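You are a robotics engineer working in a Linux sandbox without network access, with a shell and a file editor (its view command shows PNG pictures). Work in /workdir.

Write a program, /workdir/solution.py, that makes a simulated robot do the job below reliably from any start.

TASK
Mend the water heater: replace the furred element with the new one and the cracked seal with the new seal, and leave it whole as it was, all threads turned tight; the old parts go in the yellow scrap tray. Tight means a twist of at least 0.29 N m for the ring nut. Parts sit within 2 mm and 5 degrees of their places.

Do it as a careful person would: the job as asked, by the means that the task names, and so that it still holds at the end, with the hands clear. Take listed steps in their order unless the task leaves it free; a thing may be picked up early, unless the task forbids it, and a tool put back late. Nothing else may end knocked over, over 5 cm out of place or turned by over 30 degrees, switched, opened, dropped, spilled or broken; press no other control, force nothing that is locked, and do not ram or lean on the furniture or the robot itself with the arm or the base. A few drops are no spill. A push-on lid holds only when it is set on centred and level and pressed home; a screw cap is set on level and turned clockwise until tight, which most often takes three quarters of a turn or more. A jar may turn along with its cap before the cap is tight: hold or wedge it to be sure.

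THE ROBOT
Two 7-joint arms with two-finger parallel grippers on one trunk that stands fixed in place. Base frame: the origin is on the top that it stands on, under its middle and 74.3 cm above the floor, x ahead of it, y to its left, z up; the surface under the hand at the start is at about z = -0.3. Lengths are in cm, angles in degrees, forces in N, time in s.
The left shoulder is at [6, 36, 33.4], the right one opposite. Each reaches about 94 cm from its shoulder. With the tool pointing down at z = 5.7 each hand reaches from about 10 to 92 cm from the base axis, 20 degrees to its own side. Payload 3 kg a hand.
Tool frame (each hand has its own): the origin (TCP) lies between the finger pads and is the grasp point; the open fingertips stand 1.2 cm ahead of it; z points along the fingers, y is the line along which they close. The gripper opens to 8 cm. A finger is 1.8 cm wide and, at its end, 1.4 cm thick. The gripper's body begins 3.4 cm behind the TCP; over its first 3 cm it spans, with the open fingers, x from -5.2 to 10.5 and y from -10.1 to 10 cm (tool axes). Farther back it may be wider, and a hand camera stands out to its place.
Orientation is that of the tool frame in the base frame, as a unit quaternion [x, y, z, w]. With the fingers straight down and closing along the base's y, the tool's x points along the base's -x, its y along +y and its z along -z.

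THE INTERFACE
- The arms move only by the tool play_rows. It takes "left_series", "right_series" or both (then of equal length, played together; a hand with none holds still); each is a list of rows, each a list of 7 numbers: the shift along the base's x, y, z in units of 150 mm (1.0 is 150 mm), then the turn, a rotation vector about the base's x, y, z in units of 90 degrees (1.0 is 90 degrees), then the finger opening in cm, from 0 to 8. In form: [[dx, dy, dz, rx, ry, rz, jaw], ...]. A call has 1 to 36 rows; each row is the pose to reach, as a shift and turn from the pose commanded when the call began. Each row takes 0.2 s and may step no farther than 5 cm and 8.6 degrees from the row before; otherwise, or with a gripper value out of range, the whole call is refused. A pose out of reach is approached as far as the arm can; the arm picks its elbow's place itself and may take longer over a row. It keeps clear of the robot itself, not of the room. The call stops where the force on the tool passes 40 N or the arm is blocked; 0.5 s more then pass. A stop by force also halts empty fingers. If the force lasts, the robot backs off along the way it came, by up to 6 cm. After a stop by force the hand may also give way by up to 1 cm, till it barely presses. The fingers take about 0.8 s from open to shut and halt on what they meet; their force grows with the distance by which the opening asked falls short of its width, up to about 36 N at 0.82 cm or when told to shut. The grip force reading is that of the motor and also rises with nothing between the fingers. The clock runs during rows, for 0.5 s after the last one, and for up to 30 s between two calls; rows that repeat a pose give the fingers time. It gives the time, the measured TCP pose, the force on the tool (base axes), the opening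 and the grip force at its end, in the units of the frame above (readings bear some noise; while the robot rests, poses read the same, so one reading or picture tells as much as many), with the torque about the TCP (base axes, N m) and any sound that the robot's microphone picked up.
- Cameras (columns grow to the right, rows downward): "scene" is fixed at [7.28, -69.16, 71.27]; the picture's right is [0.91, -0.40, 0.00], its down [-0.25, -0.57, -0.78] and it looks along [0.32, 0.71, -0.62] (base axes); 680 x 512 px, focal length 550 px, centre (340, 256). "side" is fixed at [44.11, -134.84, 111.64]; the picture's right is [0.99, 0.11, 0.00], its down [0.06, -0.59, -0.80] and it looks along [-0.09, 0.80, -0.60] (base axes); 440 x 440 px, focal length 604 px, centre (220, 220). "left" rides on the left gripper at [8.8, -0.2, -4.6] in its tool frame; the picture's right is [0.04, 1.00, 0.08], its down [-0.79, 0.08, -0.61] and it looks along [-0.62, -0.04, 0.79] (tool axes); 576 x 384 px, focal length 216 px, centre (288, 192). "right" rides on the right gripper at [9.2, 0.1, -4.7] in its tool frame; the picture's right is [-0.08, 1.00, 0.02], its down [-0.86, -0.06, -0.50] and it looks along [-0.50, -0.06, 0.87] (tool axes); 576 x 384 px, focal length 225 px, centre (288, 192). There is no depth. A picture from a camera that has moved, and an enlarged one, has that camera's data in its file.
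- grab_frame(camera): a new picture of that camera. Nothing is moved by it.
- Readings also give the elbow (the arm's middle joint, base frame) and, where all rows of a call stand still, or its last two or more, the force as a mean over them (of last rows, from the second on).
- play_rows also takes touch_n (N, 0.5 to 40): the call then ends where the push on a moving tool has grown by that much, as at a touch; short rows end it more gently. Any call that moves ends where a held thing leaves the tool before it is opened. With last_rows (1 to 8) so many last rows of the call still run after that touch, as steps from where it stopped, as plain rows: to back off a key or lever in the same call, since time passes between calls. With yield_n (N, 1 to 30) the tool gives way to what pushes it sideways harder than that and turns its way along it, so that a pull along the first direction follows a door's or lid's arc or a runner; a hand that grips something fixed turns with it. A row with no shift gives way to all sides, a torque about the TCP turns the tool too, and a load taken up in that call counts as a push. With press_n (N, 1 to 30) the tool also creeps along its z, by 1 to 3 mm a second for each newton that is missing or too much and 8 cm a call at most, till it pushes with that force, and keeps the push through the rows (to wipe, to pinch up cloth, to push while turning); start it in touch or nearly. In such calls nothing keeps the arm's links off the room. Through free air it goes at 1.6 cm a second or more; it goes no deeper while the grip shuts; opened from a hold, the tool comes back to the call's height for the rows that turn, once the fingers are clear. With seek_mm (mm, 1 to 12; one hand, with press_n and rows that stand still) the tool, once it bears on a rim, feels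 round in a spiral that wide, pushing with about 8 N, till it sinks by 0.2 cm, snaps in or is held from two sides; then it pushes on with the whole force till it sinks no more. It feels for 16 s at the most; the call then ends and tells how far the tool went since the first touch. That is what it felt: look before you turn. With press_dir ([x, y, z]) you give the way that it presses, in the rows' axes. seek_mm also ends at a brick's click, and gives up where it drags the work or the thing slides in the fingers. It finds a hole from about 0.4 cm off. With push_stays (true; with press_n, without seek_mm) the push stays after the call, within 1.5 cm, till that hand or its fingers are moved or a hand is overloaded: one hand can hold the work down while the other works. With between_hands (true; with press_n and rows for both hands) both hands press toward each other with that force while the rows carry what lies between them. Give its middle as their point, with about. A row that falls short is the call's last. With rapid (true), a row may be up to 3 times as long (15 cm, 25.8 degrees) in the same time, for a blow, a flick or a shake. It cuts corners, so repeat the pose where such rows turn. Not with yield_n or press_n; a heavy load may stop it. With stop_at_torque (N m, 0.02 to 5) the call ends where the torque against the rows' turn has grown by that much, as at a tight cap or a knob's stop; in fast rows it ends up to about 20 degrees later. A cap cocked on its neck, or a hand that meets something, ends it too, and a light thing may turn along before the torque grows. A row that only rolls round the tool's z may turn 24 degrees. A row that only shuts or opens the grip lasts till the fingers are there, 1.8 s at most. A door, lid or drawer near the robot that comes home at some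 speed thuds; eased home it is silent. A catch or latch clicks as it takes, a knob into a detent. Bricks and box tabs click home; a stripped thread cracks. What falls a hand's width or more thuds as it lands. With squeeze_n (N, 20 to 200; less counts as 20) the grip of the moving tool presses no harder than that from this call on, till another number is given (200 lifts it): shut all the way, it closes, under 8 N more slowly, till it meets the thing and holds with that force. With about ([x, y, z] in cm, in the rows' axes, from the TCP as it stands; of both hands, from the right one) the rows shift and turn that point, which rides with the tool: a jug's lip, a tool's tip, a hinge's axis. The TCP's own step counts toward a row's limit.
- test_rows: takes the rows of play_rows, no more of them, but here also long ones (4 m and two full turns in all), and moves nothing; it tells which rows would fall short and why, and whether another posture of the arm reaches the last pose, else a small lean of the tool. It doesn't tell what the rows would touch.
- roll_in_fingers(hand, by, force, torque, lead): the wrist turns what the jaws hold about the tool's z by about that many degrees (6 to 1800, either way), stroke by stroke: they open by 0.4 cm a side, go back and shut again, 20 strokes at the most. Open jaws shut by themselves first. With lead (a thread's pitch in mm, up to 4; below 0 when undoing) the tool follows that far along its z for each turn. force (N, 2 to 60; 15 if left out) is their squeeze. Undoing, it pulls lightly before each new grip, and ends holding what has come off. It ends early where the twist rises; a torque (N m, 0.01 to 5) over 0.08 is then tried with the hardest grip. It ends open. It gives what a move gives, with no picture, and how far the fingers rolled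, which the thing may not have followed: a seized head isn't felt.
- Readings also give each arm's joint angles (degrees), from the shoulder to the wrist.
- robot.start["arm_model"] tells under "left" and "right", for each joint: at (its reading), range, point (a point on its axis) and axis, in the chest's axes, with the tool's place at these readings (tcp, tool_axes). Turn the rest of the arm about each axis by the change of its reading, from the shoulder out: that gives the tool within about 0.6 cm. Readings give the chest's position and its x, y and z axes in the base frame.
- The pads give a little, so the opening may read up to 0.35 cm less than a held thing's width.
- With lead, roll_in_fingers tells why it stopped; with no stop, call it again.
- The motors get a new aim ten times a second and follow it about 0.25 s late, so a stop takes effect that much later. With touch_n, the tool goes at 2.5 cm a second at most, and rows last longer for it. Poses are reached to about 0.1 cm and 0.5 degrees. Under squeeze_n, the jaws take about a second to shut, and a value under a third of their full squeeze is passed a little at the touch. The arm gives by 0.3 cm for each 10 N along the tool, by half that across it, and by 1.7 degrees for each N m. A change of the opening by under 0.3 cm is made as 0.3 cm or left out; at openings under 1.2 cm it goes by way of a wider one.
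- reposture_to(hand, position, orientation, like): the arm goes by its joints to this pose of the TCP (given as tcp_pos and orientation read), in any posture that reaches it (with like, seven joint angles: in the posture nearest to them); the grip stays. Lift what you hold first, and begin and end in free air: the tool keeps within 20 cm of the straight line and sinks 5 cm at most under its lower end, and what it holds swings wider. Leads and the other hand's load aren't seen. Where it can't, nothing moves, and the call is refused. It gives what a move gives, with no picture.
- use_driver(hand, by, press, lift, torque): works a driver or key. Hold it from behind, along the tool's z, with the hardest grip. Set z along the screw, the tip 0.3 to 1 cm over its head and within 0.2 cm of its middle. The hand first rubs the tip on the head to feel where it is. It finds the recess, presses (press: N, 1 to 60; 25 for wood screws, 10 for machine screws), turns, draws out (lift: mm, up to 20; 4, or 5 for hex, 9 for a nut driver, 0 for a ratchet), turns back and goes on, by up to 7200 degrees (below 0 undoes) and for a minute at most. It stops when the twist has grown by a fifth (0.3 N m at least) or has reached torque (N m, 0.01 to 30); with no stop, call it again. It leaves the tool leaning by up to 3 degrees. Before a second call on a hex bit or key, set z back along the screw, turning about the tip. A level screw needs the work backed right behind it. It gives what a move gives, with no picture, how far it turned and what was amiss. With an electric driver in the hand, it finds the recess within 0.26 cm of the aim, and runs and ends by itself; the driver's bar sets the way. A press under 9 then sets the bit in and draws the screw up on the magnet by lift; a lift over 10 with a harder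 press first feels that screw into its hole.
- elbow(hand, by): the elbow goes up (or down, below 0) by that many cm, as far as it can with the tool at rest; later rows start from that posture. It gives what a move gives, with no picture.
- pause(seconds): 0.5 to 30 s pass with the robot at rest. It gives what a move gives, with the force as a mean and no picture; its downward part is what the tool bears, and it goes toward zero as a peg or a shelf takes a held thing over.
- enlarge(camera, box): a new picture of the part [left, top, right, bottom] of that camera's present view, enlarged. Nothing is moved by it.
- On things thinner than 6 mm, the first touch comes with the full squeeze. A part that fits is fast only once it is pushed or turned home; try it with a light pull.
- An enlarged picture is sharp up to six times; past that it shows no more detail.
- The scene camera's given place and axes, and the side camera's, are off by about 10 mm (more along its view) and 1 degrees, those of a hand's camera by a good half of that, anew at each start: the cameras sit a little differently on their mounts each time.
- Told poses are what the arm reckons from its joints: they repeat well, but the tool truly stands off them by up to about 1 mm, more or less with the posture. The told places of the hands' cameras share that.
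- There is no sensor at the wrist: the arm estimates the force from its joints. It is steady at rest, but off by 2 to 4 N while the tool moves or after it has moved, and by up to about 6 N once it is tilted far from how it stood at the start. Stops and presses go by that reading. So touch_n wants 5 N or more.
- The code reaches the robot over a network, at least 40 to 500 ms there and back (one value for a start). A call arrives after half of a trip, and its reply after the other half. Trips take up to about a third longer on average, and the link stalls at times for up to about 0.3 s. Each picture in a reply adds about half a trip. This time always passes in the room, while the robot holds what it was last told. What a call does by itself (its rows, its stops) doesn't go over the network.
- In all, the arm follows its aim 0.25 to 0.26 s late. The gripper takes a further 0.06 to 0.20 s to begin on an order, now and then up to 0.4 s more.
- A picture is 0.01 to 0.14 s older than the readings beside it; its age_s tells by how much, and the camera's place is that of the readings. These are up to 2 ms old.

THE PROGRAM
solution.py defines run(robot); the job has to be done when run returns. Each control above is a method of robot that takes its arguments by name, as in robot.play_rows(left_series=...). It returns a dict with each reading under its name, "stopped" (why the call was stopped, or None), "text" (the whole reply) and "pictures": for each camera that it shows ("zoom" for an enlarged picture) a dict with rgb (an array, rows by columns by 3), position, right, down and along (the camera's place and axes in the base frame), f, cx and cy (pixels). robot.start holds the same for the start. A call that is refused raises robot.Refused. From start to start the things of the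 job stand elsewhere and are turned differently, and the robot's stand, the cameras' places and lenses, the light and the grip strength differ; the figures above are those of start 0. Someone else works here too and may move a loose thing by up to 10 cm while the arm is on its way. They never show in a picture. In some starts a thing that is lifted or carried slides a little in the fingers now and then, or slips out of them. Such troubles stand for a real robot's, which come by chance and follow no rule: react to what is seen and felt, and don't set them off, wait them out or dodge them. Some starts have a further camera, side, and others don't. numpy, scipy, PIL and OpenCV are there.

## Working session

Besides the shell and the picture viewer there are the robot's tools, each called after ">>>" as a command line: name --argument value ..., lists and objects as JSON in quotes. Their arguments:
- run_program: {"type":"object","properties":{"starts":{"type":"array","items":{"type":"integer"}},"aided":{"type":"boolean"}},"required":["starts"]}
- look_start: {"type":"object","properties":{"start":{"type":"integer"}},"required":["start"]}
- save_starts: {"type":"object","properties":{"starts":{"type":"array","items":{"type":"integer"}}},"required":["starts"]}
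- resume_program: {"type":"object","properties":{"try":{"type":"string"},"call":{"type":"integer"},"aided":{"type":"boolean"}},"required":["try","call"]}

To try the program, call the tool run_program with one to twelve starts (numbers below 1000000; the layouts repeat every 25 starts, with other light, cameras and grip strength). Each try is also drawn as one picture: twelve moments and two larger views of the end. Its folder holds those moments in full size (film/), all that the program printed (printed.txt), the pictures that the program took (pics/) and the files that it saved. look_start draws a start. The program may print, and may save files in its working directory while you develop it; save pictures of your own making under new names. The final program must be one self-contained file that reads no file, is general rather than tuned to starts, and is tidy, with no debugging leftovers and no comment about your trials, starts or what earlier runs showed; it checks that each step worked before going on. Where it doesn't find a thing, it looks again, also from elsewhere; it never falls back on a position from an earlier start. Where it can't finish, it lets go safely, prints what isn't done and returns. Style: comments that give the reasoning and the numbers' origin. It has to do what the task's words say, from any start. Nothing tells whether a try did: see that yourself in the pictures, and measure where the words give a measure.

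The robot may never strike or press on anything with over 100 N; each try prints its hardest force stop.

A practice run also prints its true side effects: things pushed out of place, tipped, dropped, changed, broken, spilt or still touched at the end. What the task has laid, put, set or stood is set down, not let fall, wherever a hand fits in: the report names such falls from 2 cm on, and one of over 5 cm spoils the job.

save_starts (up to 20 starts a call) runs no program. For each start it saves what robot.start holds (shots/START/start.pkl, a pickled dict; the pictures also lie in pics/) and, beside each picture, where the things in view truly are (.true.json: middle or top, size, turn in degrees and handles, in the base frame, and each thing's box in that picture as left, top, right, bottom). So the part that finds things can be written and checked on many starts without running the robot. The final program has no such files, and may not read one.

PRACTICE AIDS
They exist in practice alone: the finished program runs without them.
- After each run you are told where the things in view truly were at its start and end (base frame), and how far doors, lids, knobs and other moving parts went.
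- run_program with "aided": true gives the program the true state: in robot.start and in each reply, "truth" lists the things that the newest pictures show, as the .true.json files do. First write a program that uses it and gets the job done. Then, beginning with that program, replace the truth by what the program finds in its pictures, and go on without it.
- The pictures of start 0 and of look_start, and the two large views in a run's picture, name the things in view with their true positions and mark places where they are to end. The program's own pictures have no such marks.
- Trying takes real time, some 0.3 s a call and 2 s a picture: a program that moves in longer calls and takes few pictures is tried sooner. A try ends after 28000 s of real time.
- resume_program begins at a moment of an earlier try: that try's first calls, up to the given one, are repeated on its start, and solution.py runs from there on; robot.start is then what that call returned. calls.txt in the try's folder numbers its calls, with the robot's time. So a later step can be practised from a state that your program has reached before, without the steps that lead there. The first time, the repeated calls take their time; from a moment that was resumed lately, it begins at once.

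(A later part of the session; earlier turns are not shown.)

```bash
cd /workdir && cat dev/src/g_job.py
```

```text
# ----------------------------------------------------------------------------
# The job
# ----------------------------------------------------------------------------

HOVER, CLOSE = 9.0, 3.5  # heights over a grip from which the part is measured: the two views lie 15 degrees apart
ATTEMPTS = 15            # for each step: fetching a fallen part and turning it upright may take five
STROKE = 220             # of the wrist's 330 degrees; the rest is left to the elbow's drift
PITCH = 0.3              # the distance between the turns of the neck's thread
THREAD = 1.1             # its length: a little over three and a half turns
TIGHT = 0.45             # N m: the 0.29 asked for, and half as much again for the reading's noise


class Job:
    def __init__(self, robot):
        self.robot = robot
        self.bench = Bench()
        self.pilot = Pilot(robot, self.bench)
        self.scout = Scout(self.pilot, self.bench)
        self.pin_yaw = 0.0  # how the old element's pins stood in the heater

    @property
    def arm(self):
        return self.pilot.arm

    def run(self):
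        bench = self.bench
        steps = [('find the heater and the parts', self.look_round),
                 ('take the ring nut off', lambda: self.transfer(bench.nut, self.bench_places)),
                 ('put the furred element in the tray', lambda: self.transfer(bench.old_element, self.tray_places)),
                 ('put the cracked seal in the tray', lambda: self.transfer(bench.old_seal, self.tray_places)),
                 ('fit the new seal', lambda: self.transfer(bench.new_seal, self.heater_places)),
                 ('fit the new element', lambda: self.transfer(bench.new_element, self.heater_places)),
                 ('screw the ring nut on tight', lambda: self.transfer(bench.nut, self.heater_places)),
                 ('see that the old parts are still in the tray', self.tidy_up)]
        del steps[:[n for n, _ in steps].index(STATE.get('step', steps[0][0]))]  # DEV
        try:
            while steps:
                self.persist(*steps[0])
                steps.pop(0)
            print('The heater is mended, and the old parts are in the tray.')
        except GiveUp as reason:
            print(f'Stopped: {reason}. Not done: ' + '; '.join(name for name, _ in steps) + '.')
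        self.withdraw()

    def persist(self, name, attempt):
        """Repeats an attempt at a step till it says that the step is done."""
        self.pilot.tried.clear()
        for _ in range(ATTEMPTS):
            DBG('==', name, 'call', STATE['n']); CHECKPOINT(self, name)  # DEV
            try:
                if attempt():
                    return
            except (Setback, self.robot.Refused, ValueError, cv2.error) as setback:  # the last two: a fit broke down
                if not isinstance(setback, Setback): print('Trying: CRASH', traceback.format_exc())  # DEV
                print(f'Trying again to {name}: {setback}.')
                self.recover()
        raise GiveUp(f'no attempt to {name} worked')

    def look_round(self):
        self.scout.explore()
        self.pin_yaw = turn_between(self.bench.heater.pose, self.bench.old_element.pose)[2]
        for thing in (self.bench.tray, self.bench.new_seal, self.bench.new_element):
            self.require(thing)  # better not to open the heater than to leave it open
        return True

    def tidy_up(self):
        bench = self.bench
        old_parts = [bench.old_element, bench.old_seal]
        if not self.pilot.load:
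            self.scout.survey([bench.tray] + old_parts)
        strays = [part for part in old_parts if part is self.pilot.load or not bench.in_tray(part)]
        if strays:
            self.transfer(self.pilot.load or strays[0], self.tray_places)
        return not strays

    @staticmethod
    def require(thing):
        if not thing.found:
            raise GiveUp(f'the {thing.name} is nowhere to be seen')

    def transfer(self, part, places):
        """Takes a part to one of its places or, where no single grip leads there, to a place on the
        bench from which the next attempt stands a better chance. Returns whether it has arrived."""
        goals = [places, self.bench_places, self.turning_places]
        if not self.pilot.load:
            self.scout.survey(self.bench.loose_things())
            self.require(part)
            if places == self.tray_places and self.bench.in_tray(part):
                return True
            part.unsure = isinstance(part, Element) and lean(part.pose) > 10  # its pins show only when it stands
            self.pick(part, goals)
        self.measure_load()
        return self.put(part, goals) == places

    # -- where parts go: rows of cost and pose ---------------------------------

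    def bench_places(self, part):
        return self.free_places(part, [tip for tip in part.STAGES if tip < 45])

    def turning_places(self, part):
        return self.free_places(part, [tip for tip in part.STAGES if tip > 45])

    def makeshift_places(self, part):
        """Just as it hangs in the fingers, for want of anything better."""
        return self.free_places(part, [lean(self.arm.pose @ self.pilot.in_hand)])

    def free_places(self, part, tips):
        return self.bench.free_places(part, tips, [arm.shoulder for arm in self.pilot.arms])

    def ways_down(self, part, places):
        """The ways to set the held part on a kind of place, the best first. Where it is
        only laid down to be taken anew, it also counts how well it can then be stood up."""
        ways = self.pilot.placings(part, self.arm, self.pilot.in_hand, places(part))
        if places != self.turning_places:
            return ways
        upright = self.bench_places(part)

        def with_next_grip(way):
            part.pose = way.place
            return way.cost + next((grip.cost for grip in self.pilot.pickings(part, upright, AMPLE)), 100)

        return sorted(itertools.islice(ways, 80), key=with_next_grip)

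    def tray_places(self, part):
        """An element stands taller than the gripper clears, so it has to leave room to put the seal in after it."""
        bench = self.bench
        self.require(bench.tray)
        places = [place for tip in part.STAGES for place in bench.tray_places(part, tip)]
        if bench.old_seal not in bench.stack or part is bench.old_seal:
            return places
        _, height, aside = bench.old_seal.grips()[-1]
        in_hand = np.linalg.inv(pointing_down(height * Z) @ shift(aside * Y))
        ways = self.pilot.placings(bench.old_seal, self.arm, in_hand, bench.tray_places(bench.old_seal, 0))
        hands = [carry(way.tool, self.arm.body_points[::3])[:, :2] for way in itertools.islice(ways, 150)]
        if not hands:
            return places
        room = functools.cache(lambda x, y: length(np.array(hands) - (x, y)).min(axis=1).max())
        return [(cost + 5 * max(0, 5 - room(*pose[:2, 3].round(1))) ** 2, pose) for cost, pose in places]

    def heater_places(self, part):
        """The nut starts on top of its thread. The element's pins are to stand as the old ones did."""
        if part.unsure:
            return []
        seat = shift(THREAD * Z * isinstance(part, Nut)) @ self.bench.seat(part)
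        held_element = isinstance(self.pilot.load, Element)  # its pins are found only as it is picked up
        return [(0, seat @ turn((self.pin_yaw + yaw) * Z)) for yaw in range(0, 360, 180 if held_element else 20)]

    # -- picking up and setting down ---------------------------------------------

    def approach(self, choices, height):
        """Takes a hand to a height over the best choice that it can reach. Returns that choice, if any."""
        best = list(itertools.islice(choices, 20))
        for choice in sorted(best, key=lambda each: each.arm is not best[0].arm):
            self.pilot.use(choice.arm)
            if not choice.arm.calibrated:
                self.scout.calibrate()
            if self.pilot.travel(choice.tool, height):
                self.pilot.tried.append(choice.tool)
                DBG('  go', choice.arm.name, np.round(place_of(choice.tool), 1), [np.round(v) for v in choice.arm.yaw_and_swing(choice.tool)], 'cost %.1f' % choice.cost, choice.label and np.round(choice.label, 1))  # DEV
                return choice
        return None

    def pick(self, part, goals):
        """Grips a part so that it can go to the first possible kind of place, and lifts it free."""
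        for margin, places in itertools.product((AMPLE, NARROW), goals):
            choice = self.approach(self.pilot.pickings(part, places(part), margin), HOVER)
            if choice:
                break
        else:
            part.found = part in self.bench.stack  # a loose part is to be measured anew
            raise Setback(f'no hand can get at the {part.name}')
        arm, grip, views = self.arm, np.linalg.inv(choice.place) @ choice.tool, []
        arm.set_jaw(part.opening)
        for height in (HOVER, CLOSE):
            arm.move(shift(height * Z) @ part.pose @ grip, pace=2)
            views.append(self.bench.close_up(arm, part, part.pose))
            if not part.locate(views, [part.pose]):
                self.lose(part)
                raise Setback(f'the {part.name} is not where it was')
            if far_apart(part.pose @ grip, choice.tool):
                raise Setback(f'the {part.name} lies otherwise than the grip was chosen for')
        if isinstance(part, Element) and not part.unsure:
            tool = part.pose @ grip
            part.find_pins(views)
            grip = np.linalg.inv(part.pose) @ tool
        if isinstance(part, Seal) and part in self.bench.stack:
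            part.pose = self.bench.seat(part)  # so low a ring shows its height and lean less surely than the heater

        on_heater = length((part.pose - self.bench.seat(part))[:2, 3]) < 1
        if on_heater and isinstance(part, Nut):
            self.unscrew(part)
        else:
            tool = part.pose @ grip
            if self.lower(tool, 0.5) > 0.3:
                raise Setback(f'the fingers met something on the way down to the {part.name}')
            self.shut_on(part)
        self.pilot.load, self.pilot.in_hand = part, np.linalg.inv(arm.pose) @ part.pose
        if part in self.bench.stack:
            self.bench.stack.remove(part)
        # A push fit lets go by 25 N, so a harder pull means that the part has snagged.
        if arm.rise(2 + part.SLEEVE * part.scale * on_heater, pace=0.5, touch_n=32):
            raise Setback(f'the {part.name} does not come free')

    def shut_on(self, part):
        self.arm.set_jaw(0)
        if not part.fills(self.arm.gap):
            raise Setback(f'the fingers shut to {self.arm.gap} cm, which is not the {part.name}')

    def measure_load(self):
        """Measures how the part now lies in the fingers: it may have slid, or swung about
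        their closing line. Returns whether the picture was clear enough for that."""
        pilot, arm, part = self.pilot, self.arm, self.pilot.load
        if arm.gap < part.WIDTH / 2:
            raise Setback(f'the {part.name} has left the fingers')
        part.pose = arm.pose @ pilot.in_hand
        if isinstance(part, Element) and unit(place_of(arm.mount)) @ pilot.in_hand[:3, 2] > np.cos(np.radians(17)):
            part.unsure = True  # seen end on, its head hides all the rest
            return False
        swings = [arm.pose @ turn(angle * Y) @ pilot.in_hand for angle in range(-96, 97, 8)]
        seen = part.locate([self.bench.close_up(arm, part, part.pose)], [part.pose] + swings)
        in_hand = np.linalg.inv(arm.pose) @ part.pose
        DBG('   in hand', np.round(place_of(np.linalg.inv(arm.pose) @ part.pose - pilot.in_hand), 2), np.round(turn_between(pilot.in_hand, np.linalg.inv(arm.pose) @ part.pose), 1))  # DEV
        if abs(np.cross(in_hand[:3, 2], Y) @ place_of(in_hand)) > 1.2:
            return False  # a false fit: the axis of a round part runs between the pads, or they could not hold it
        pilot.in_hand = in_hand
        return seen

    def lower(self, tool, pace, beyond=0.0, slack=0.3):
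        """Goes down to a tool pose, or beyond it, till something bears the hand. Returns the height left.

        The force reading jumps when the arm sets off, so a touch more than slack
        above the pose counts only when it comes again at the same height."""
        arm, last = self.arm, np.inf
        while True:
            try:
                touched = arm.move(shift(-beyond * Z) @ tool, pace, touch_n=TOUCH_N)
            except Overload:  # a hard thing meeting another may jolt the reading past the limit at once
                touched = True
            left = arm.pose[2, 3] - tool[2, 3]
            DBG('   lower', touched, round(left, 2))  # DEV
            if not touched or left < slack or left > last - 0.2:
                return left
            last = left
            arm.move(shift((left + 0.5) * Z) @ tool)

    def land(self, tool, height):
        """Lowers the load from a height over a tool pose, gently for the last 0.6 cm. Returns the height left."""
        self.arm.move(shift(height * Z) @ tool)
        left = 0.6 + self.lower(shift(0.6 * Z) @ tool, 0.3) if height > 1 else 0
        return left if left > 0.9 else self.lower(tool, 0.12, beyond=0.8)

    def put(self, part, goals):
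        """Sets the held part on the first kind of place that can be reached, and returns that kind."""
        pilot, arm, bench = self.pilot, self.arm, self.bench
        for places in goals + [self.makeshift_places]:
            depth = part.SLEEVE * part.scale if places == self.heater_places else 0
            heights = (depth + 3, depth + 0.7) if depth else (HOVER,)  # where it is measured: twice for the heater
            choice = self.approach(self.ways_down(part, places), heights[0])
            if choice:
                break
        else:
            raise GiveUp(f'there is no place to set the {part.name} down')
        if places == self.tray_places and not bench.tray.shows_in(look(arm)):
            before = bench.tray.pose
            self.scout.survey([bench.tray])
            stayed = bench.tray.found and length(place_of(bench.tray.pose - before)) < 1
            if not (stayed and pilot.travel(choice.tool, HOVER)):
                raise Setback('the tray has been moved')
        tool = choice.tool
        for height in heights:
            arm.move(shift(height * Z) @ tool, pace=2)
            if not self.measure_load() and depth:
                part.unsure = True
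                raise Setback(f'the {part.name} cannot be made out in the fingers')
            tool = choice.place @ np.linalg.inv(pilot.in_hand)
            if far_apart(tool, choice.tool):
                raise Setback(f'the {part.name} has slid in the fingers')
        # On the open bench the hand may lean far, and then knows less well how low its load hangs.
        if self.land(tool, depth + 0.6 if depth else 3) > (0.35 if depth else 0.9):
            raise Setback(f'the {part.name} caught on something on the way down')

        pilot.load, part.pose = None, choice.place
        if places == self.heater_places and isinstance(part, Nut):
            self.screw_down(part)
        self.let_go(part)
        view = bench.close_up(arm, part, part.pose)
        if not part.locate([view], [part.pose]):
            self.lose(part)
            raise Setback(f'the {part.name} did not stay where it was put')
        if places == self.heater_places:
            self.check_seat(part, view)
        return places

    def let_go(self, part):
        self.arm.set_jaw(part.release)
        self.arm.rise(5, pace=1)

    def lose(self, part):
        part.found = False
        part.missed_at.append(place_of(part.pose))
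        if part in self.bench.stack:
            self.bench.stack.remove(part)

    def check_seat(self, part, view):
        """The task allows 2 mm and 5 degrees. Seal and element may ride higher till the nut draws them down.
        The nut is centred by its thread, so what shows of it to one side is the camera's error."""
        if isinstance(part, Element):
            part.find_pins([view])
        seat = self.bench.seat(part) @ turn(self.pin_yaw * Z)
        neck = (SEAL_SEAT - part.SEAT) * part.scale * Z
        offset = carry(part.pose, neck) - carry(seat, neck)
        twist = wrap(turn_between(seat, part.pose)[2], 180) * isinstance(part, Element)
        DBG('  seat', part.name, np.round(offset, 2), 'lean %.1f twist %.1f' % (lean(part.pose), twist))  # DEV
        aside, above = (0.4, 0.2) if isinstance(part, Nut) else (0.2, 0.35)
        if length(offset[:2]) > aside or offset[2] > above or lean(part.pose) > 6 or abs(twist) > 3:
            raise Setback(f'the {part.name} does not sit right')
        self.bench.stack.append(part)

    # -- the ring nut ------------------------------------------------------------

    def regrip(self, nut, yaw):
        """Takes a new grip on the nut, turned by yaw from the middle of the wrist's range."""
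        place = np.r_[self.bench.heater.pose[:2, 3], nut.pose[2, 3] + nut.grips()[0][1]]
        tool = pointing_down(place, self.arm.middle_yaw(place) + yaw)
        self.arm.set_jaw(nut.opening)
        self.arm.move(shift((self.arm.pose[2, 3] - place[2]) * Z) @ tool)
        self.arm.move(tool, pace=1)
        self.shut_on(nut)

    def twist(self, nut, angle, pace, **options):
        """Turns the gripped nut along its thread. Returns whether a torque that was asked for stopped it."""
        arm, seat = self.arm, self.bench.seat(nut)
        before = arm.yaw_and_swing(arm.pose)[0]
        stopped = arm.roll(angle, pace, PITCH, **options)
        rise = nut.pose[2, 3] - seat[2, 3] + PITCH * (arm.yaw_and_swing(arm.pose)[0] - before) / 360
        nut.pose = shift(np.clip(rise, 0, THREAD) * Z) @ seat
        return stopped

    def unscrew(self, nut):
        """Turns the nut anticlockwise, stroke by stroke, till it follows a light pull. Ends holding it."""
        for _ in range(2 * int(THREAD / PITCH * 360 / STROKE + 1)):  # twice what the thread takes
            with contextlib.suppress(Overload):  # an arm that grips a fixed thing may shudder; a new grip ends it
                self.regrip(nut, -STROKE / 2)
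                self.twist(nut, STROKE, 12)
                if not self.arm.rise(0.8, pace=0.1, touch_n=8):
                    nut.pose = shift(0.8 * Z) @ nut.pose
                    return
        raise Setback('the ring nut does not come off')

    def screw_down(self, nut):
        """Turns the nut clockwise till it has stopped the hand three times running. A fast stroke
        is also stopped by the jolt of setting off, so only slow turns from a new grip prove it tight."""
        arm, refusals, yaw = self.arm, 0, -STROKE / 2
        for _ in range(40):
            if yaw < 20 - STROKE / 2:
                yaw = STROKE / 2
            with contextlib.suppress(Overload):
                self.regrip(nut, yaw)
                if refusals:
                    stopped = self.twist(nut, -15, 1.5, stop_at_torque=TIGHT)
                else:
                    stopped = self.twist(nut, -STROKE / 2 - yaw, 7, stop_at_torque=0.35)
                refusals = refusals + 1 if stopped else 0
            if refusals == 3:
                return
            yaw = arm.yaw_and_swing(arm.pose)[0] - arm.middle_yaw(place_of(arm.pose))
        raise Setback('the ring nut does not come tight')

    # -- when something has gone wrong ---------------------------------------------

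    def recover(self):
        """Gets the hand clear after a setback, and notes a part that it has lost."""
        pilot, arm = self.pilot, self.arm
        arm.read(self.robot.pause(seconds=2))  # what has fallen comes to rest
        if pilot.load and arm.gap < 0.5 * pilot.load.WIDTH:
            pilot.load.pose = arm.pose @ pilot.in_hand
            self.lose(pilot.load)
            pilot.load = None
        with contextlib.suppress(Setback, self.robot.Refused):  # the next attempt starts from wherever the hand is
            if not pilot.load:
                arm.set_jaw(max(arm.jaw, arm.gap + 1))
            arm.rise(np.clip(self.bench.level + 25 - arm.pose[2, 3], 0, 10), pace=1)

    def withdraw(self):
        """Sets down by touch whatever is still held, and lifts the hand clear."""
        pilot, arm, part = self.pilot, self.arm, self.pilot.load
        with contextlib.suppress(Setback, self.robot.Refused):
            if part:
                places = self.bench_places(part) + self.turning_places(part) + self.makeshift_places(part)
                self.approach(pilot.placings(part, arm, pilot.in_hand, places), HOVER)
                self.lower(shift((self.bench.level - arm.pose[2, 3]) * Z) @ arm.pose, 0.3)
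                self.let_go(part)
            arm.rise(max(0, self.bench.level + 35 - arm.pose[2, 3]))


def run(robot):
    Job(robot).run()
```

```bash
cd /workdir && cat dev/src/b_motion.py; cat dev/build.py; sed -n 295,306p runs/092_start419/calls.txt | cut -c1-300; sed -n 292,302p runs/076_start319/calls.txt | cut -c1-300
```

```text
# ----------------------------------------------------------------------------
# The arms
# ----------------------------------------------------------------------------

ROW_CM, ROW_DEGREES = 15.0, 90.0  # the units of play_rows
FINGERTIP = 1.2                   # the fingertips stand this far ahead of the TCP
TOUCH_N = 6.0                     # clear of the 2 to 4 N that the force is off in motion


class Arm:
    """One arm: its readings, its kinematics, its bulk and checked moves."""

    def __init__(self, robot, name):
        self.robot, self.name = robot, name
        start = robot.start
        self.read(start)
        self.jaw = min(8.0, self.gap)
        self.parked = self.calibrated = False

        model = start['arm_model'][name]
        chest = shift(start['chest position'])
        chest[:3, :3] = np.transpose(start['chest axes'])
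        tool = shift(model['tcp'])
        tool[:3, :3] = np.transpose(model['tool_axes'])
        self.model_tool = chest @ tool
        self.model_joints = np.array(model['at'])
        self.joint_points = carry(chest, np.array(model['point']))
        self.joint_axes = unit(np.array(model['axis']) @ chest[:3, :3].T)
        self.joint_ranges = np.array(model['range'])
        self.shoulder = self.joint_points[0]
        # The tool's yaw, counted from the arm's heading, at the middle of the last joint's range.
        self.easy_yaw = -self.joint_ranges[6].mean() * self.joint_axes[0, 2]

        self.mount = np.linalg.inv(self.pose) @ camera_pose(start['pictures'][name])
        self.camera_error = np.eye(4)  # the camera's true pose in its told frame, once calibrated
        self.body_points = np.concatenate([box_points(*box) for box in self.body_boxes()])

    def read(self, reply):
        self.pose = shift(reply[self.name + '_tcp_pos'])
        self.pose[:3, :3] = Rotation.from_quat(reply[self.name + '_orientation']).as_matrix()
        self.gap = reply[self.name + '_finger_gap']
        self.twist = reply[self.name + '_ft_torque'][2]  # DEV
        self.joints = np.array(reply[self.name + '_joint angles'])

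    # -- kinematics ----------------------------------------------------------

    def forward(self, joints):
        """For many postures: the tool poses, and a point on and the axis of each joint."""
        moved = np.tile(np.eye(4), (len(joints), 1, 1))
        points, axes = [], []
        for angles, point, axis in zip((joints - self.model_joints).T, self.joint_points, self.joint_axes):
            points.append(moved[:, :3, :3] @ point + moved[:, :3, 3])
            axes.append(moved[:, :3, :3] @ axis)
            step = np.tile(np.eye(4), (len(joints), 1, 1))
            step[:, :3, :3] = Rotation.from_rotvec(np.outer(angles, axis), degrees=True).as_matrix()
            step[:, :3, 3] = point - step[:, :3, :3] @ point
            moved = moved @ step
        return moved @ self.model_tool, np.stack(points, 1), np.stack(axes, 1)

    def postures(self, poses):
        """Elbow-up postures for tool poses: joint angles, points in the forearm, degrees left to the limits."""
        poses = np.array(poses)
        joints = np.tile([0.0, 20, 0, 120, 0, 40, 0], (len(poses), 1))  # half stretched, tool down
        sense = self.joint_axes[0, 2]
        for row, pose in zip(joints, poses):
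            bearing = heading(place_of(pose) - self.shoulder)
            row[[0, 2, 6]] = sense * np.array([bearing / 2, bearing / 2, bearing - self.yaw_and_swing(pose)[0]])
        free = [0, 1, 3, 4, 5, 6]  # the third joint takes half the swing, which keeps a folded elbow from sticking out
        for _ in range(15):
            tools, points, axes = self.forward(joints)
            spin = Rotation.from_matrix(poses[:, :3, :3] @ tools[:, :3, :3].transpose(0, 2, 1)).as_rotvec()
            # A radian counts as 30 cm, about a link's length.
            error = np.c_[(poses[:, :3, 3] - tools[:, :3, 3]) / 30, spin]
            rates = np.concatenate([np.cross(axes, tools[:, None, :3, 3] - points) / 30, axes], 2)[:, free]
            step = np.linalg.solve(rates @ rates.transpose(0, 2, 1) + 1e-3 * np.eye(6), rates @ error[..., None])
            joints[:, free] += np.degrees(np.clip(step[..., 0], -0.5, 0.5))
        spare = np.minimum(joints - self.joint_ranges[:, 0], self.joint_ranges[:, 1] - joints)
        wrist_sides = [points[:, 5] + side * axes[:, 5] for side in (-5, 5)]
        forearms = np.stack([*np.linspace(points[:, 3], points[:, 5], 6), *wrist_sides], 1)
        return joints, forearms, np.where(length(error) < 0.01, spare.min(axis=1), -99)

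    def middle_yaw(self, place):
        """The yaw of a tool that points down at a place, at the middle of the wrist's range."""
        return heading(place - self.shoulder) + self.easy_yaw

    def yaw_and_swing(self, pose):
        """A tool pose as a yaw, unwrapped into the wrist's range, and a swing off the vertical."""
        quaternion = Rotation.from_matrix((pose @ turn(-180 * Y))[:3, :3]).as_quat()
        middle = self.middle_yaw(place_of(pose))
        yaw = middle + wrap(2 * np.degrees(np.arctan2(quaternion[2], quaternion[3])) - middle)
        level = pointing_down(place_of(pose), yaw)
        return yaw, level[:3, :3].T @ turn_between(level, pose)

    # -- bulk ----------------------------------------------------------------

    @staticmethod
    def finger_boxes(opening):
        """Each finger's tip, as the robot's data give it, and its cranked shank."""
        half = opening / 2
        right = [((-0.9, half, -0.7), (0.9, half + 1.4, FINGERTIP)),
                 ((-1.1, half + 0.3, -3.4), (1.1, half + 2.7, -0.3))]
        return right + [((a[0], -b[1], a[2]), (b[0], -a[1], b[2])) for a, b in right]

    @staticmethod
    @functools.cache
    def finger_points(opening):
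        return np.concatenate([box_points(*box, spacing=0.8) for box in Arm.finger_boxes(opening)])

    def body_boxes(self):
        """Gripper body, side box, camera, its bracket and the wrist, as seen from the side."""
        lens = place_of(self.mount)
        return [((-2.2, -10.3, -14), (2.2, 10.3, -3.4)),
                ((-5.2, -1.8, -8), (-2.2, 1.8, -4.4)),
                (lens + (-1.9, -1.6, -3.5), lens + (2.0, 1.6, 0.4)),
                ((2.2, -0.6, -9.6), (7.5, 0.6, -6.6)),
                ((-4.2, -4.2, -29), (4.2, 4.2, -11))]

    # -- moves ---------------------------------------------------------------

    def path(self, start, end, pace, least=1):
        """Poses from start to end, at most pace apart. They swing round the shoulder,
        so that the arm never has to fold up more on the way than at either end."""
        def unpack(pose):
            offset = place_of(pose) - self.shoulder
            yaw, swing = self.yaw_and_swing(pose)
            return np.r_[length(offset[:2]), heading(offset), offset[2], yaw, swing]

        first, last = unpack(start), unpack(end)
        if length(place_of(end) - place_of(start)) < 20 and length(turn_between(start, end)) < 20:
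            last[3] = first[3] + wrap(last[3] - first[3])  # a small move never goes the long way round
        change = last - first
        travel = length(change[:3] * (1, np.radians(max(first[0], last[0])), 1))
        turning = abs(change[3]) + length(change[4:])
        count = max(least, int(max(travel / pace, turning / 8.0)) + 1)  # a row may turn by 8.6 degrees
        poses = []
        for share in np.arange(1, count + 1) / count:
            now = first + share * change
            place = self.shoulder + carry(turn(now[1] * Z), np.array([now[0], 0, now[2]]))
            poses.append(pointing_down(place, now[3]) @ turn(now[4:]))
        return poses

    def rows(self, start, poses):
        """The rows for poses. A turn that passes 180 degrees goes on counting, rather than flip its sign."""
        rows, spin = [], np.zeros(3)
        for pose in poses:
            short = turn_between(start, pose)
            spin = short if length(short - spin) < 180 else short - 360 * unit(short)
            rows.append(np.r_[place_of(pose - start) / ROW_CM, spin / ROW_DEGREES, self.jaw].tolist())
        return rows

    def play(self, rows, **options):
        reply = self.robot.play_rows(**{self.name + '_series': np.array(rows, float).tolist()}, **options)
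        self.read(reply); LOG(self, rows, options, reply)  # DEV
        return self.outcome(reply)

    def outcome(self, reply):
        """Returns whether a stop that was asked for ended a move; other stops are setbacks."""
        self.read(reply)
        stop = reply['stopped']
        if stop and 'passed its limit' in stop:
            raise Overload('the hand met too much force')
        if stop and 'asked' not in stop:
            raise Setback(stop.split(';')[0])
        if 'out of reach' in reply['text']:
            raise Setback('a pose was out of reach')
        return bool(stop)

    def follow(self, poses, **options):
        """Goes through poses, in calls short enough to keep each turn under 180 degrees."""
        start = self.pose
        for index in range(0, len(poses), 21):
            part = poses[index:index + 21]
            if self.play(self.rows(start, part + part[-1:]), **options):  # the repeated row lets it settle
                return True
            start = part[-1]
        return False

    def move(self, pose, pace=3.0, **options):
        return self.follow(self.path(self.pose, pose, pace), **options)

    def rise(self, height, pace=2.0, **options):
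        return self.move(shift(height * Z) @ self.pose, pace, **options)

    def straighten(self):
        """Rows let the elbow wander a little further with every loop. This takes it back, in free air."""
        joints = self.postures([self.pose])[0][0]
        if np.abs(joints - self.joints).max() > 12:
            DBG('   straighten', self.name, np.round(self.joints), np.round(joints))  # DEV
            with contextlib.suppress(self.robot.Refused):
                self.outcome(self.robot.reposture_to(
                    hand=self.name, position=place_of(self.pose).tolist(), like=joints.tolist(),
                    orientation=Rotation.from_matrix(self.pose[:3, :3]).as_quat().tolist()))

    def can_follow(self, poses):
        """Asks the robot, which also knows its own body, whether the poses are in reach."""
        stride = len(poses) // 36 + 1
        rows = self.rows(self.pose, poses[::-1][::stride][::-1])
        answer = self.robot.test_rows(**{self.name + '_series': rows})
        if 'fall short' in answer['text']: DBG('   test', self.name, np.round(place_of(poses[-1]), 1), answer['text'][answer['text'].find('('):][:150])  # DEV
        return 'fall short' not in answer['text']

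    def set_jaw(self, opening):
        self.jaw = float(np.clip(opening, 0, 8))
        self.play([[0, 0, 0, 0, 0, 0, self.jaw]] * 3)

    def roll(self, angle, pace, lead=0.0, **options):
        """Turns about the vertical through the TCP, rising by lead for each turn anticlockwise."""
        count = int(np.ceil(abs(angle) / pace))
        angles = np.arange(1, count + 1) * angle / count
        return self.play([[0, 0, lead * a / 360 / ROW_CM, 0, 0, a / ROW_DEGREES, self.jaw] for a in angles], **options)


def camera_pose(picture):
    pose = shift(picture['position'])
    axes = np.array([picture['right'], picture['down'], picture['along']]).T
    pose[:3, :3] = Rotation.from_matrix(axes).as_matrix()
    return pose
"""build.py [final | patchfile]"""
import sys, re, subprocess
src = lambda n: open(f'/workdir/dev/src/{n}.py').read()
body = ''.join(src(n) for n in ('b_motion', 'c_vision', 'd_things', 'e_bench', 'f_pilot', 'g_job'))
if sys.argv[1:2] == ['final']:
    text = ''.join(l for l in (src('a_geom') + body).splitlines(True) if not l.rstrip().endswith('# DEV'))
else:
    text = src('a_geom') + src('dev_head') + body + '\ndef PATCH(job): pass\n' + 'CK = None\n' + ''.join('CK = (%r, %s)\n' % (open(f, 'rb').read(), re.findall(r'ck_(\d+)', f)[0]) if f.endswith('.pkl') else open(f).read() for f in sys.argv[1:]) + src('dev_tail')
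open('/workdir/solution.py', 'w').write(text)
subprocess.run([sys.executable, '-B', '-c', 'import solution'], cwd='/workdir'); print(len(text.splitlines()), 'lines')
295 542.7 s play_rows
296 542.7 s enlarge
297 544.0 s play_rows
298 544.1 s enlarge
299 545.1 s play_rows
300 550.1 s play_rows
301 551.1 s play_rows
302 553.6 s play_rows
303 555.9 s play_rows
304 559.9 s play_rows
305 560.8 s play_rows
306 562.4 s play_rows
292 559.9 s enlarge
293 561.2 s play_rows
294 561.4 s enlarge
295 562.5 s play_rows
296 567.5 s play_rows
297 568.6 s play_rows
298 571.3 s play_rows
299 572.7 s play_rows
300 576.7 s play_rows
301 577.8 s play_rows
302 579.2 s play_rows
```

```bash
cd /workdir && grep -n -E "^ ?(29[7-9]|30[0-6])\b" runs/092_start419/log.txt | cut -c1-260 | head -20; tail -60 runs/092_start419/log.txt | cut -c1-220 | head -40; ls runs | tail -5; ls runs/094*; cat runs/094*/printed.txt | cut -c1-400| head -20
```

```text
[460 62] == fit the new element call 246
[468 62]    straighten right [-102.   40.  147.  124.   -7.  101.   52.] [  6. -33.  18. 124.  15. 104.  21.]
[472 62]   survey 1 []
[477 63]   go right [ 47.9 -27.6  10.3] [60.0, array([ 0.,  0., -0.])] cost 3.1 [11.  0.  0.]
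[479 63]   saw#55 new element  [ 47.87 -27.62  -0.6 ] lean 0.2 yaw 90.0 s 1.065 [0.97] ERR [ 0.06  0.   -0.25] tilt 0 dyaw 80.0
[481 63]   saw#56 new element  [ 47.87 -27.62  -0.6 ] lean 0.2 yaw 90.0 s 1.065 [0.97 0.98] ERR [ 0.06  0.   -0.24] tilt 0 dyaw 80.0
[481 63]   saw#56 new element pins [ 47.87 -27.62  -0.6 ] lean 0.2 yaw 9.6 s 1.065 [1.   0.98] ERR [ 0.06  0.   -0.24] tilt 0 dyaw -0.4
[483 63]       r [47.83, -27.57, 10.29] F [2.1, -0.6, -1.9] T 0.06 gap 4.44 0.0 [  7   7   4 151  -2  22 -47] [6.0]   
[483 63]    lower False -0.08
[486 63]       r [47.87, -27.6, 12.33] F [0.6, -0.4, -4.6] T 0.02 gap 2.89 39.4 [  7   4   4 151  -1  25 -48] [32]   
[486 63]   saw#57 new element  [ 47.92 -27.52   1.4 ] lean 0.2 yaw 9.6 s 1.065 [0.95] ERR [ 0.1   0.07 -0.24] tilt 0 dyaw -1.4
[486 63]    in hand [-0.12  0.03  0.03] [ 0.1 -0.3 -0. ]
[486 64]    route 0 32 [[48, -28, 13], [44, -23, 13], [40, -21, 24], [34, -21, 27], [30, -20, 27], [27, -15, 27], [27, -10, 26]]
[495 64]   go right [26.8 -9.6 14.9] [46.0, array([-0.,  0., -0.])] cost 7.0 None
[496 64]   saw#58 new element  [26.93 -9.59 15.5 ] lean 0.1 yaw -4.7 s 1.065 [0.93] ERR [ 0.04  0.01 -0.25] tilt 0 dyaw -0.7
[496 64]    in hand [ 0.05 -0.03  0.01] [-0.1  0.2  0. ]
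[497 64]   saw#59 new element  [26.84 -9.58 13.15] lean 0.0 yaw -4.1 s 1.065 [0.95] ERR [ 0.04  0.02 -0.3 ] tilt 0 dyaw -1.1
[497 64]    in hand [-0.03  0.02 -0.02] [-0.  -0.3 -0. ]
[504 64]       r [26.78, -9.57, 17.83] F [3.8, 2.2, -3.1] T 0.01 gap 2.89 38.9 [ 26 -23  30 166  20  36  -9] [6.0]   
[506 64]       r [26.8, -9.56, 15.52] F [1.0, 2.4, -4.5] T -0.06 gap 2.89 38.7 [ 25 -18  32 167  19  30  -7] [6.0]   
[506 64]    lower False -0.01
[508 64]       r [26.84, -9.52, 14.98] F [2.2, 1.0, -3.4] T 0.03 gap 2.89 39.1 [ 24 -17  32 167  18  29  -7] [6.0] the force on the tool   
[508 64]    lower True 0.05
[511 64]   saw#60 new element  [26.72 -9.59  4.05] lean 0.6 yaw -4.3 s 1.065 [0.96] ERR [-0.03 -0.07 -0.3 ] tilt 0 dyaw -1.3
[511 64]   saw#60 new element pins [26.72 -9.59  4.05] lean 0.6 yaw -4.3 s 1.065 [0.95] ERR [-0.03 -0.07 -0.3 ] tilt 0 dyaw -1.3
[511 64]   seat new element [-0.07  0.01  0.02] lean 0.6 twist -0.0
[511 64] == screw the ring nut on tight call 276
[515 64]   survey 1 []
[522 65]   go right [53.9 -9.5  2.8] [120.0, array([ 0.,  1., -0.])] cost 0.6 [3.4 0.  0. ]
[524 65]   saw#62 ring nut  [53.94 -9.56 -0.65] lean 0.7 yaw -90.0 s 1.065 [0.93] ERR [ 0.02  0.06 -0.08] tilt 0 dyaw -18.0
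[526 65]   saw#63 ring nut  [53.94 -9.6  -0.57] lean 0.8 yaw -90.0 s 1.065 [0.94 0.93] ERR [ 0.02  0.02 -0.01] tilt 0 dyaw -18.0
[528 65]       r [53.87, -9.52, 2.89] F [1.9, 1.9, 1.3] T -0.05 gap 7.4 0.0 [ 19  32   9 126 -15  23 -80] [6.0]   
[528 65]    lower False 0.02
[531 65]       r [53.93, -9.5, 4.91] F [1.0, 0.5, -2.7] T 0.01 gap 5.99 38.6 [ 18  29  10 126 -14  25 -80] [32]   
[531 65]   saw#64 ring nut  [53.95 -9.5   1.38] lean 0.3 yaw -90.0 s 1.065 [0.94] ERR [ 0.05  0.1  -0.05] tilt 0 dyaw -18.0
[531 65]    in hand [-0.09  0.    0.06] [-0.1 -0.5  0. ]
[531 65]    route 0 41 [[54, -10, 7], [50, -14, 7], [46, -20, 7], [40, -21, 17], [34, -21, 19], [29, -19, 21], [27, -13, 23]]
[542 65]   go right [26.8 -9.6 14.9] [86.0, array([0., 1., 0.])] cost 6.5 None
[543 65]   saw#65 ring nut  [26.89 -9.57 20.87] lean 0.1 yaw -124.8 s 1.065 [0.92] ERR [-0.    0.04 -0.06] tilt 0 dyaw -17.8
[543 65]    in hand [ 0.01  0.02 -0.04] [0.1 0.1 0. ]
092_start417
092_start419
092_start423
093_start419
094_start319
calls.txt
film
film.png
printed.txt
solution.py
[26.87, -9.59, 14.61] [-0.2, 0.7, -0.9] 17.1 stopped in row 10 (right hand): the force on the tool changed by as much as was asked; the commanded pose now lies on the row's line, as far along as the tool got
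```

```bash
cd /workdir && cat runs/094*/solution.py; echo ------; cat runs/093*/solution.py | head -30; cat runs/093*/printed.txt | cut -c1-400; tail -22 runs/092_start419/log.txt | cut -c1-220
```

```text
import re
def run(robot):
    rows = [[0, 0, -1.4 / 15 * min(k + 1, 12) / 12, 0, 0, 0, 0] for k in range(13)]
    r = robot.play_rows(right_series=rows, touch_n=6, squeeze_n=20)
    print(r['right_tcp_pos'], r['right_force'], r['right_finger_force'], r['stopped'])
------
def run(robot):
    s = robot.start
    print({k: s[k] for k in s if k.startswith(('left', 'right')) and ('tcp' in k or 'joint' in k or 'orient' in k or 'elbow' in k)})
    print(s['arm_model']['left']['range'])
    z = 38 - s['left_tcp_pos'][2]
    rows = [[0, 0, z / 15 * (k + 1) / 6, 0, 0, 0, 1.7] for k in range(6)]
    print(robot.test_rows(left_series=rows)['text'][:600])
    r = robot.play_rows(left_series=rows)
    print(r['text'][:900])
{'left_tcp_pos': [43.87, -32.51, 6.18], 'left_orientation': [0.498, 0.867, 0.0, 0.003], 'left_joint angles': [57.7, 65.2, 6.2, 55.5, -6.7, 59.3, 4.0], 'left_elbow': [22.41, 8.4, 39.2], 'right_tcp_pos': [46.03, -36.0, 83.42], 'right_orientation': [0.001, 0.819, 0.0, 0.574], 'right_joint angles': [0.3, -44.0, -0.2, 114.9, -0.5, 39.0, 0.4], 'right_elbow': [-10.0, -36.09, 61.92]}
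[[-164.0, 164.0], [-99.0, 99.0], [-164.0, 164.0], [6.0, 174.0], [-164.0, 164.0], [-33.0, 179.0], [-209.0, 119.0]]
left hand would fall short: row 5, 6 (row 5: the arm is stretched; short by 0.5 cm and 0.0 degrees; no clear posture reaches the last pose from here; it does with the tool turned by [-8.0, -29.0, 0.0] degrees about the base axes)
Traceback (most recent call last):
  File "solution.py", line 8, in run
    r = robot.play_rows(left_series=rows)
Refused: row 1 steps farther than a row can; nothing moved
[543 65]   saw#65 ring nut  [26.89 -9.57 20.87] lean 0.1 yaw -124.8 s 1.065 [0.92] ERR [-0.    0.04 -0.06] tilt 0 dyaw -17.8
[543 65]    in hand [ 0.01  0.02 -0.04] [0.1 0.1 0. ]
[544 65]   saw#66 ring nut  [26.81 -9.59 18.45] lean 0.1 yaw -124.1 s 1.065 [0.91] ERR [ 0.11  0.11 -0.08] tilt 0 dyaw -17.1
[544 65]    in hand [-0.   -0.03  0.03] [ 0. -0.  0.]
[550 65]       r [26.88, -9.51, 15.81] F [2.0, -0.8, -2.7] T -0.05 gap 5.99 38.7 [ 19 -19  38 166  22  32 -49] [6.0]   
[551 65]       r [26.87, -9.52, 15.59] F [1.1, -0.3, -2.7] T -0.09 gap 5.99 38.7 [ 19 -19  38 166  22  32 -49] [6.0]   
[551 65]    lower False 0.06
[554 65]       r [26.88, -9.48, 14.61] F [4.0, 5.9, -13.4] T -0.04 gap 5.99 37.6 [ 18 -16  39 166  21  29 -48] [6.0] the force on the tool   
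[554 65]    lower True -0.32
[571 65]       r [26.95, -9.52, 14.64] F [5.3, 0.9, -0.6] T 0.01 gap 5.96 38.9 [  3 -22  58 165  37  32  40] [0.35]   
[592 65]       r [26.91, -9.47, 14.46] F [6.3, 7.8, -0.1] T 0.05 gap 6.14 39.7 [  3 -21  58 166  36  31  41] [0.35]   
[614 65]       r [26.9, -9.51, 14.28] F [0.7, 0.7, -2.3] T 0.05 gap 6.14 39.1 [  4 -20  57 166  34  31  41] [0.35]   
[635 65]       r [26.91, -9.5, 14.09] F [5.4, 2.5, -0.1] T -0.09 gap 5.99 39.1 [  5 -19  56 166  33  29  42] [0.35]   
[651 65]       r [26.85, -9.55, 14.02] F [-1.1, -2.4, 0.2] T 0.02 gap 6.07 35.8 [ 18 -15  40 167  22  26 -25] [0.35] the torque grew by the  
[658 65]       r [26.85, -9.53, 13.97] F [1.9, -0.5, 0.6] T 0.28 gap 5.99 36.8 [ 17 -15  41 167  23  26 -19] [0.45] the torque grew by the  
[664 65]       r [26.81, -9.55, 13.95] F [1.6, -0.8, 0.5] T -0.01 gap 5.99 38.5 [ 16 -15  42 166  22  27 -16] [0.45] the torque grew by the  
[667 65]   saw#67 ring nut  [26.89 -9.53 10.23] lean 0.5 yaw -4.4 s 1.065 [0.96] ERR [ 0.1  -0.01 -0.01] tilt 0 dyaw 48.6
[667 65]   seat ring nut [ 0.04  0.05 -0.09] lean 0.5 twist -0.0
[667 65] == see that the old parts are still in the tray call 344
[671 66]   survey 1 []
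The heater is mended, and the old parts are in the tray.
[672 66] end elbow (39.09, 329.4) press None
```

```bash
cd /workdir && cp runs/094*/solution.py solution.py
```

```text
(no output)
```

>>> resume_program --try "092_start419" --call 301

```text
start 419: the program ran to its end; ended at 554 s after 1 calls; force stops 0; side effects: wj ht nut is still touched; picture: runs/095_start419/film.png
truly, at the start (base frame, cm): new seal middle [16.1, -20.5, -0.1], turned 161.0 degrees; new element middle [43.6, -19.6, 1.7], turned -141.0 degrees; ring nut middle [26.8, -9.5, 11.9], turned -95.0 degrees; furred element middle [26.8, -9.5, 10.4], turned -95.0 degrees; yellow scrap tray top [24.5, 19.4, -0.2], turned -111.0 degrees; leaflet middle [50.9, 24.4, 12.9], turned -94.0 degrees; element stand middle [27.1, -30.6, 4.2], turned -18.0 degrees
truly, at the end (base frame, cm): new seal middle [26.8, -9.5, 12.0], turned 77.0 degrees; new element middle [26.8, -9.5, 10.4], turned -93.0 degrees; ring nut middle [26.8, -9.5, 12.8], turned 162.0 degrees; furred element middle [30.6, 19.4, 6.1], turned -10.0 degrees; yellow scrap tray top [24.5, 19.4, -0.2], turned -111.0 degrees; element stand middle [27.1, -30.6, 4.2], turned -18.0 degrees; yellow scrap tray middle [24.5, 19.4, 0.9], turned -111.0 degrees; leaflet middle [50.9, 24.4, 12.9], turned -94.0 degrees
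[26.88, -9.47, 14.62] [1.1, -0.7, -1.1] 19.8 stopped in row 10 (right hand): the force on the tool changed by as much as was asked; the commanded pose now lies on the row's line, as far along as the tool got
```

```bash
cd /workdir && sed -i 's/, squeeze_n=20//' solution.py && cat solution.py
```

```text
import re
def run(robot):
    rows = [[0, 0, -1.4 / 15 * min(k + 1, 12) / 12, 0, 0, 0, 0] for k in range(13)]
    r = robot.play_rows(right_series=rows, touch_n=6)
    print(r['right_tcp_pos'], r['right_force'], r['right_finger_force'], r['stopped'])
```

>>> resume_program --try "092_start419" --call 301

```text
start 419: the program ran to its end; ended at 554 s after 1 calls; force stops 1, the hardest at 40 N; side effects: wj ht nut is still touched; picture: runs/096_start419/film.png
truly, at the start (base frame, cm): new seal middle [16.1, -20.5, -0.1], turned 161.0 degrees; new element middle [43.6, -19.6, 1.7], turned -141.0 degrees; ring nut middle [26.8, -9.5, 11.9], turned -95.0 degrees; furred element middle [26.8, -9.5, 10.4], turned -95.0 degrees; yellow scrap tray top [24.5, 19.4, -0.2], turned -111.0 degrees; leaflet middle [50.9, 24.4, 12.9], turned -94.0 degrees; element stand middle [27.1, -30.6, 4.2], turned -18.0 degrees
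truly, at the end (base frame, cm): new element middle [26.8, -9.5, 10.4], turned -93.0 degrees; ring nut middle [26.8, -9.5, 12.8], turned 162.0 degrees; furred element middle [30.6, 19.4, 6.1], turned -10.0 degrees; cracked seal middle [19.3, 19.3, 0.3], turned -110.0 degrees; yellow scrap tray top [24.5, 19.4, -0.2], turned -111.0 degrees; element stand middle [27.1, -30.6, 4.2], turned -18.0 degrees; yellow scrap tray middle [24.5, 19.4, 0.9], turned -111.0 degrees; leaflet middle [50.9, 24.4, 12.9], turned -94.0 degrees
[26.9, -9.48, 14.6] [19.0, 12.1, -26.5] 37.9 stopped in row 10 (right hand): the force on the tool passed its limit at 40 N (the readings are from after the stop); the commanded pose is now the measured one
```

>>> resume_program --try "076_start319" --call 297

```text
start 319: the program ran to its end; ended at 571 s after 1 calls; force stops 0; side effects: wj ht nut is still touched; picture: runs/097_start319/film.png
truly, at the start (base frame, cm): new seal middle [16.1, -20.5, -0.1], turned 161.0 degrees; new element middle [43.6, -19.6, 1.7], turned -141.0 degrees; ring nut middle [26.8, -9.5, 11.9], turned -95.0 degrees; furred element middle [26.8, -9.5, 10.4], turned -95.0 degrees; yellow scrap tray top [24.5, 19.4, -0.2], turned -111.0 degrees; leaflet middle [50.9, 24.4, 12.9], turned -94.0 degrees; element stand middle [27.1, -30.6, 4.2], turned -18.0 degrees
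truly, at the end (base frame, cm): new element middle [26.8, -9.5, 10.4], turned -93.0 degrees; ring nut middle [26.8, -9.5, 12.8], turned 166.0 degrees; furred element middle [30.5, 19.5, 6.1], turned -10.0 degrees; cracked seal middle [19.0, 19.2, 0.3], turned -111.0 degrees; yellow scrap tray top [24.5, 19.4, -0.2], turned -111.0 degrees; element stand middle [27.1, -30.6, 4.2], turned -18.0 degrees; yellow scrap tray middle [24.5, 19.4, 0.9], turned -111.0 degrees; leaflet middle [50.9, 24.4, 12.9], turned -94.0 degrees
[26.87, -9.53, 14.57] [0.9, 2.0, -1.1] 27.8 stopped in row 11 (right hand): the force on the tool changed by as much as was asked; the commanded pose now lies on the row's line, as far along as the tool got
```

```bash
cd /workdir && cat dev/exp_land.py; cat dev/src/dev_tail.py; ls runs/092_start419 runs/076_start319 | head -60
```

```text
def PATCH(job):
    import re
    def land(tool, height, beyond):
        arm = job.arm; rng = np.random.default_rng(1)
        arm.move(shift(height * Z) @ tool); job.lower(shift(0.6 * Z) @ tool, 0.3)
        for k in range(60):
            pace = (0.12, 0.03)[k % 2]
            if k % 2 == 0: off = np.r_[rng.uniform(-0.1, 0.1, 2), 0]; yaw = rng.uniform(-60, 10)
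            t = shift(place_of(tool) + off) @ turn(yaw * Z) @ shift(-place_of(tool)) @ tool
            try:
                arm.move(shift(0.4 * Z) @ t)
                rows = arm.rows(arm.pose, arm.path(arm.pose, shift(-0.65 * Z) @ t, pace)[:36])
                r = job.robot.play_rows(**{arm.name + '_series': np.array(rows).tolist()}, touch_n=6); arm.read(r)
                DBG('  LAND', pace, off.round(2), round(yaw), round(arm.pose[2, 3] - t[2, 3], 2), r[arm.name + '_force'], re.findall(r'limit at \d+|grew', r['stopped'] or ''))
                arm.roll(60, 12, PITCH)
                if arm.move(shift((t[2, 3] + 0.6 - arm.pose[2, 3]) * Z) @ arm.pose, 0.1, touch_n=8):
                    DBG('  LAND stuck'); job.bench.nut.pose = shift(0.8 * Z) @ job.bench.seat(job.bench.nut); job.unscrew(job.bench.nut)
                    job.pilot.in_hand = np.linalg.inv(arm.pose) @ job.bench.nut.pose; arm.rise(6, pace=0.5); job.measure_load()
                    want = job.heater_places(job.bench.nut)[0][1]; arm.move(pointing_down(place_of(arm.pose), arm.yaw_and_swing(tool)[0])); job.measure_load()
                    tool = shift(place_of(want - job.bench.nut.pose)) @ arm.pose; arm.move(shift(height * Z) @ tool); job.lower(shift(0.6 * Z) @ tool, 0.3)
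            except Setback as s:
                DBG('  LAND setback', s)
        raise GiveUp('done')
    job.land = land; job.withdraw = lambda: None


def run(robot):
    out = sys.stdout; sys.stdout = open('log.txt', 'w', buffering=1); STATE['on'] = 1; np.set_printoptions(suppress=True, linewidth=250, legacy='1.25')
    try: job = Job(Spy(robot)); CK and RESTORE(job, *CK); PATCH(job); job.run()
    except Exception: print('CRASH', traceback.format_exc()); print('CRASH', traceback.format_exc()[-600:], file=out)
    finally: DBG('end', 'elbow', STATE.get('ey'), 'press', STATE.get('press')); pickle.dump(DATA, open('data.pkl', 'wb')); sys.stdout.close(); sys.stdout = out
    for l in open('log.txt'):
        if "INJECTED" not in l and l.startswith(("Trying", "Stopped", "The heater")) or '] end ' in l: print(l.strip()[:150])
runs/076_start319:
calls.txt
ck_104.pkl
ck_130.pkl
ck_158.pkl
ck_214.pkl
ck_243.pkl
ck_273.pkl
ck_340.pkl
ck_46.pkl
data.pkl
film
film.png
log.txt
pics
printed.txt
solution.py

runs/092_start419:
calls.txt
ck_104.pkl
ck_132.pkl
ck_160.pkl
ck_216.pkl
ck_246.pkl
ck_276.pkl
ck_344.pkl
ck_46.pkl
data.pkl
film
film.png
log.txt
pics
printed.txt
solution.py
```

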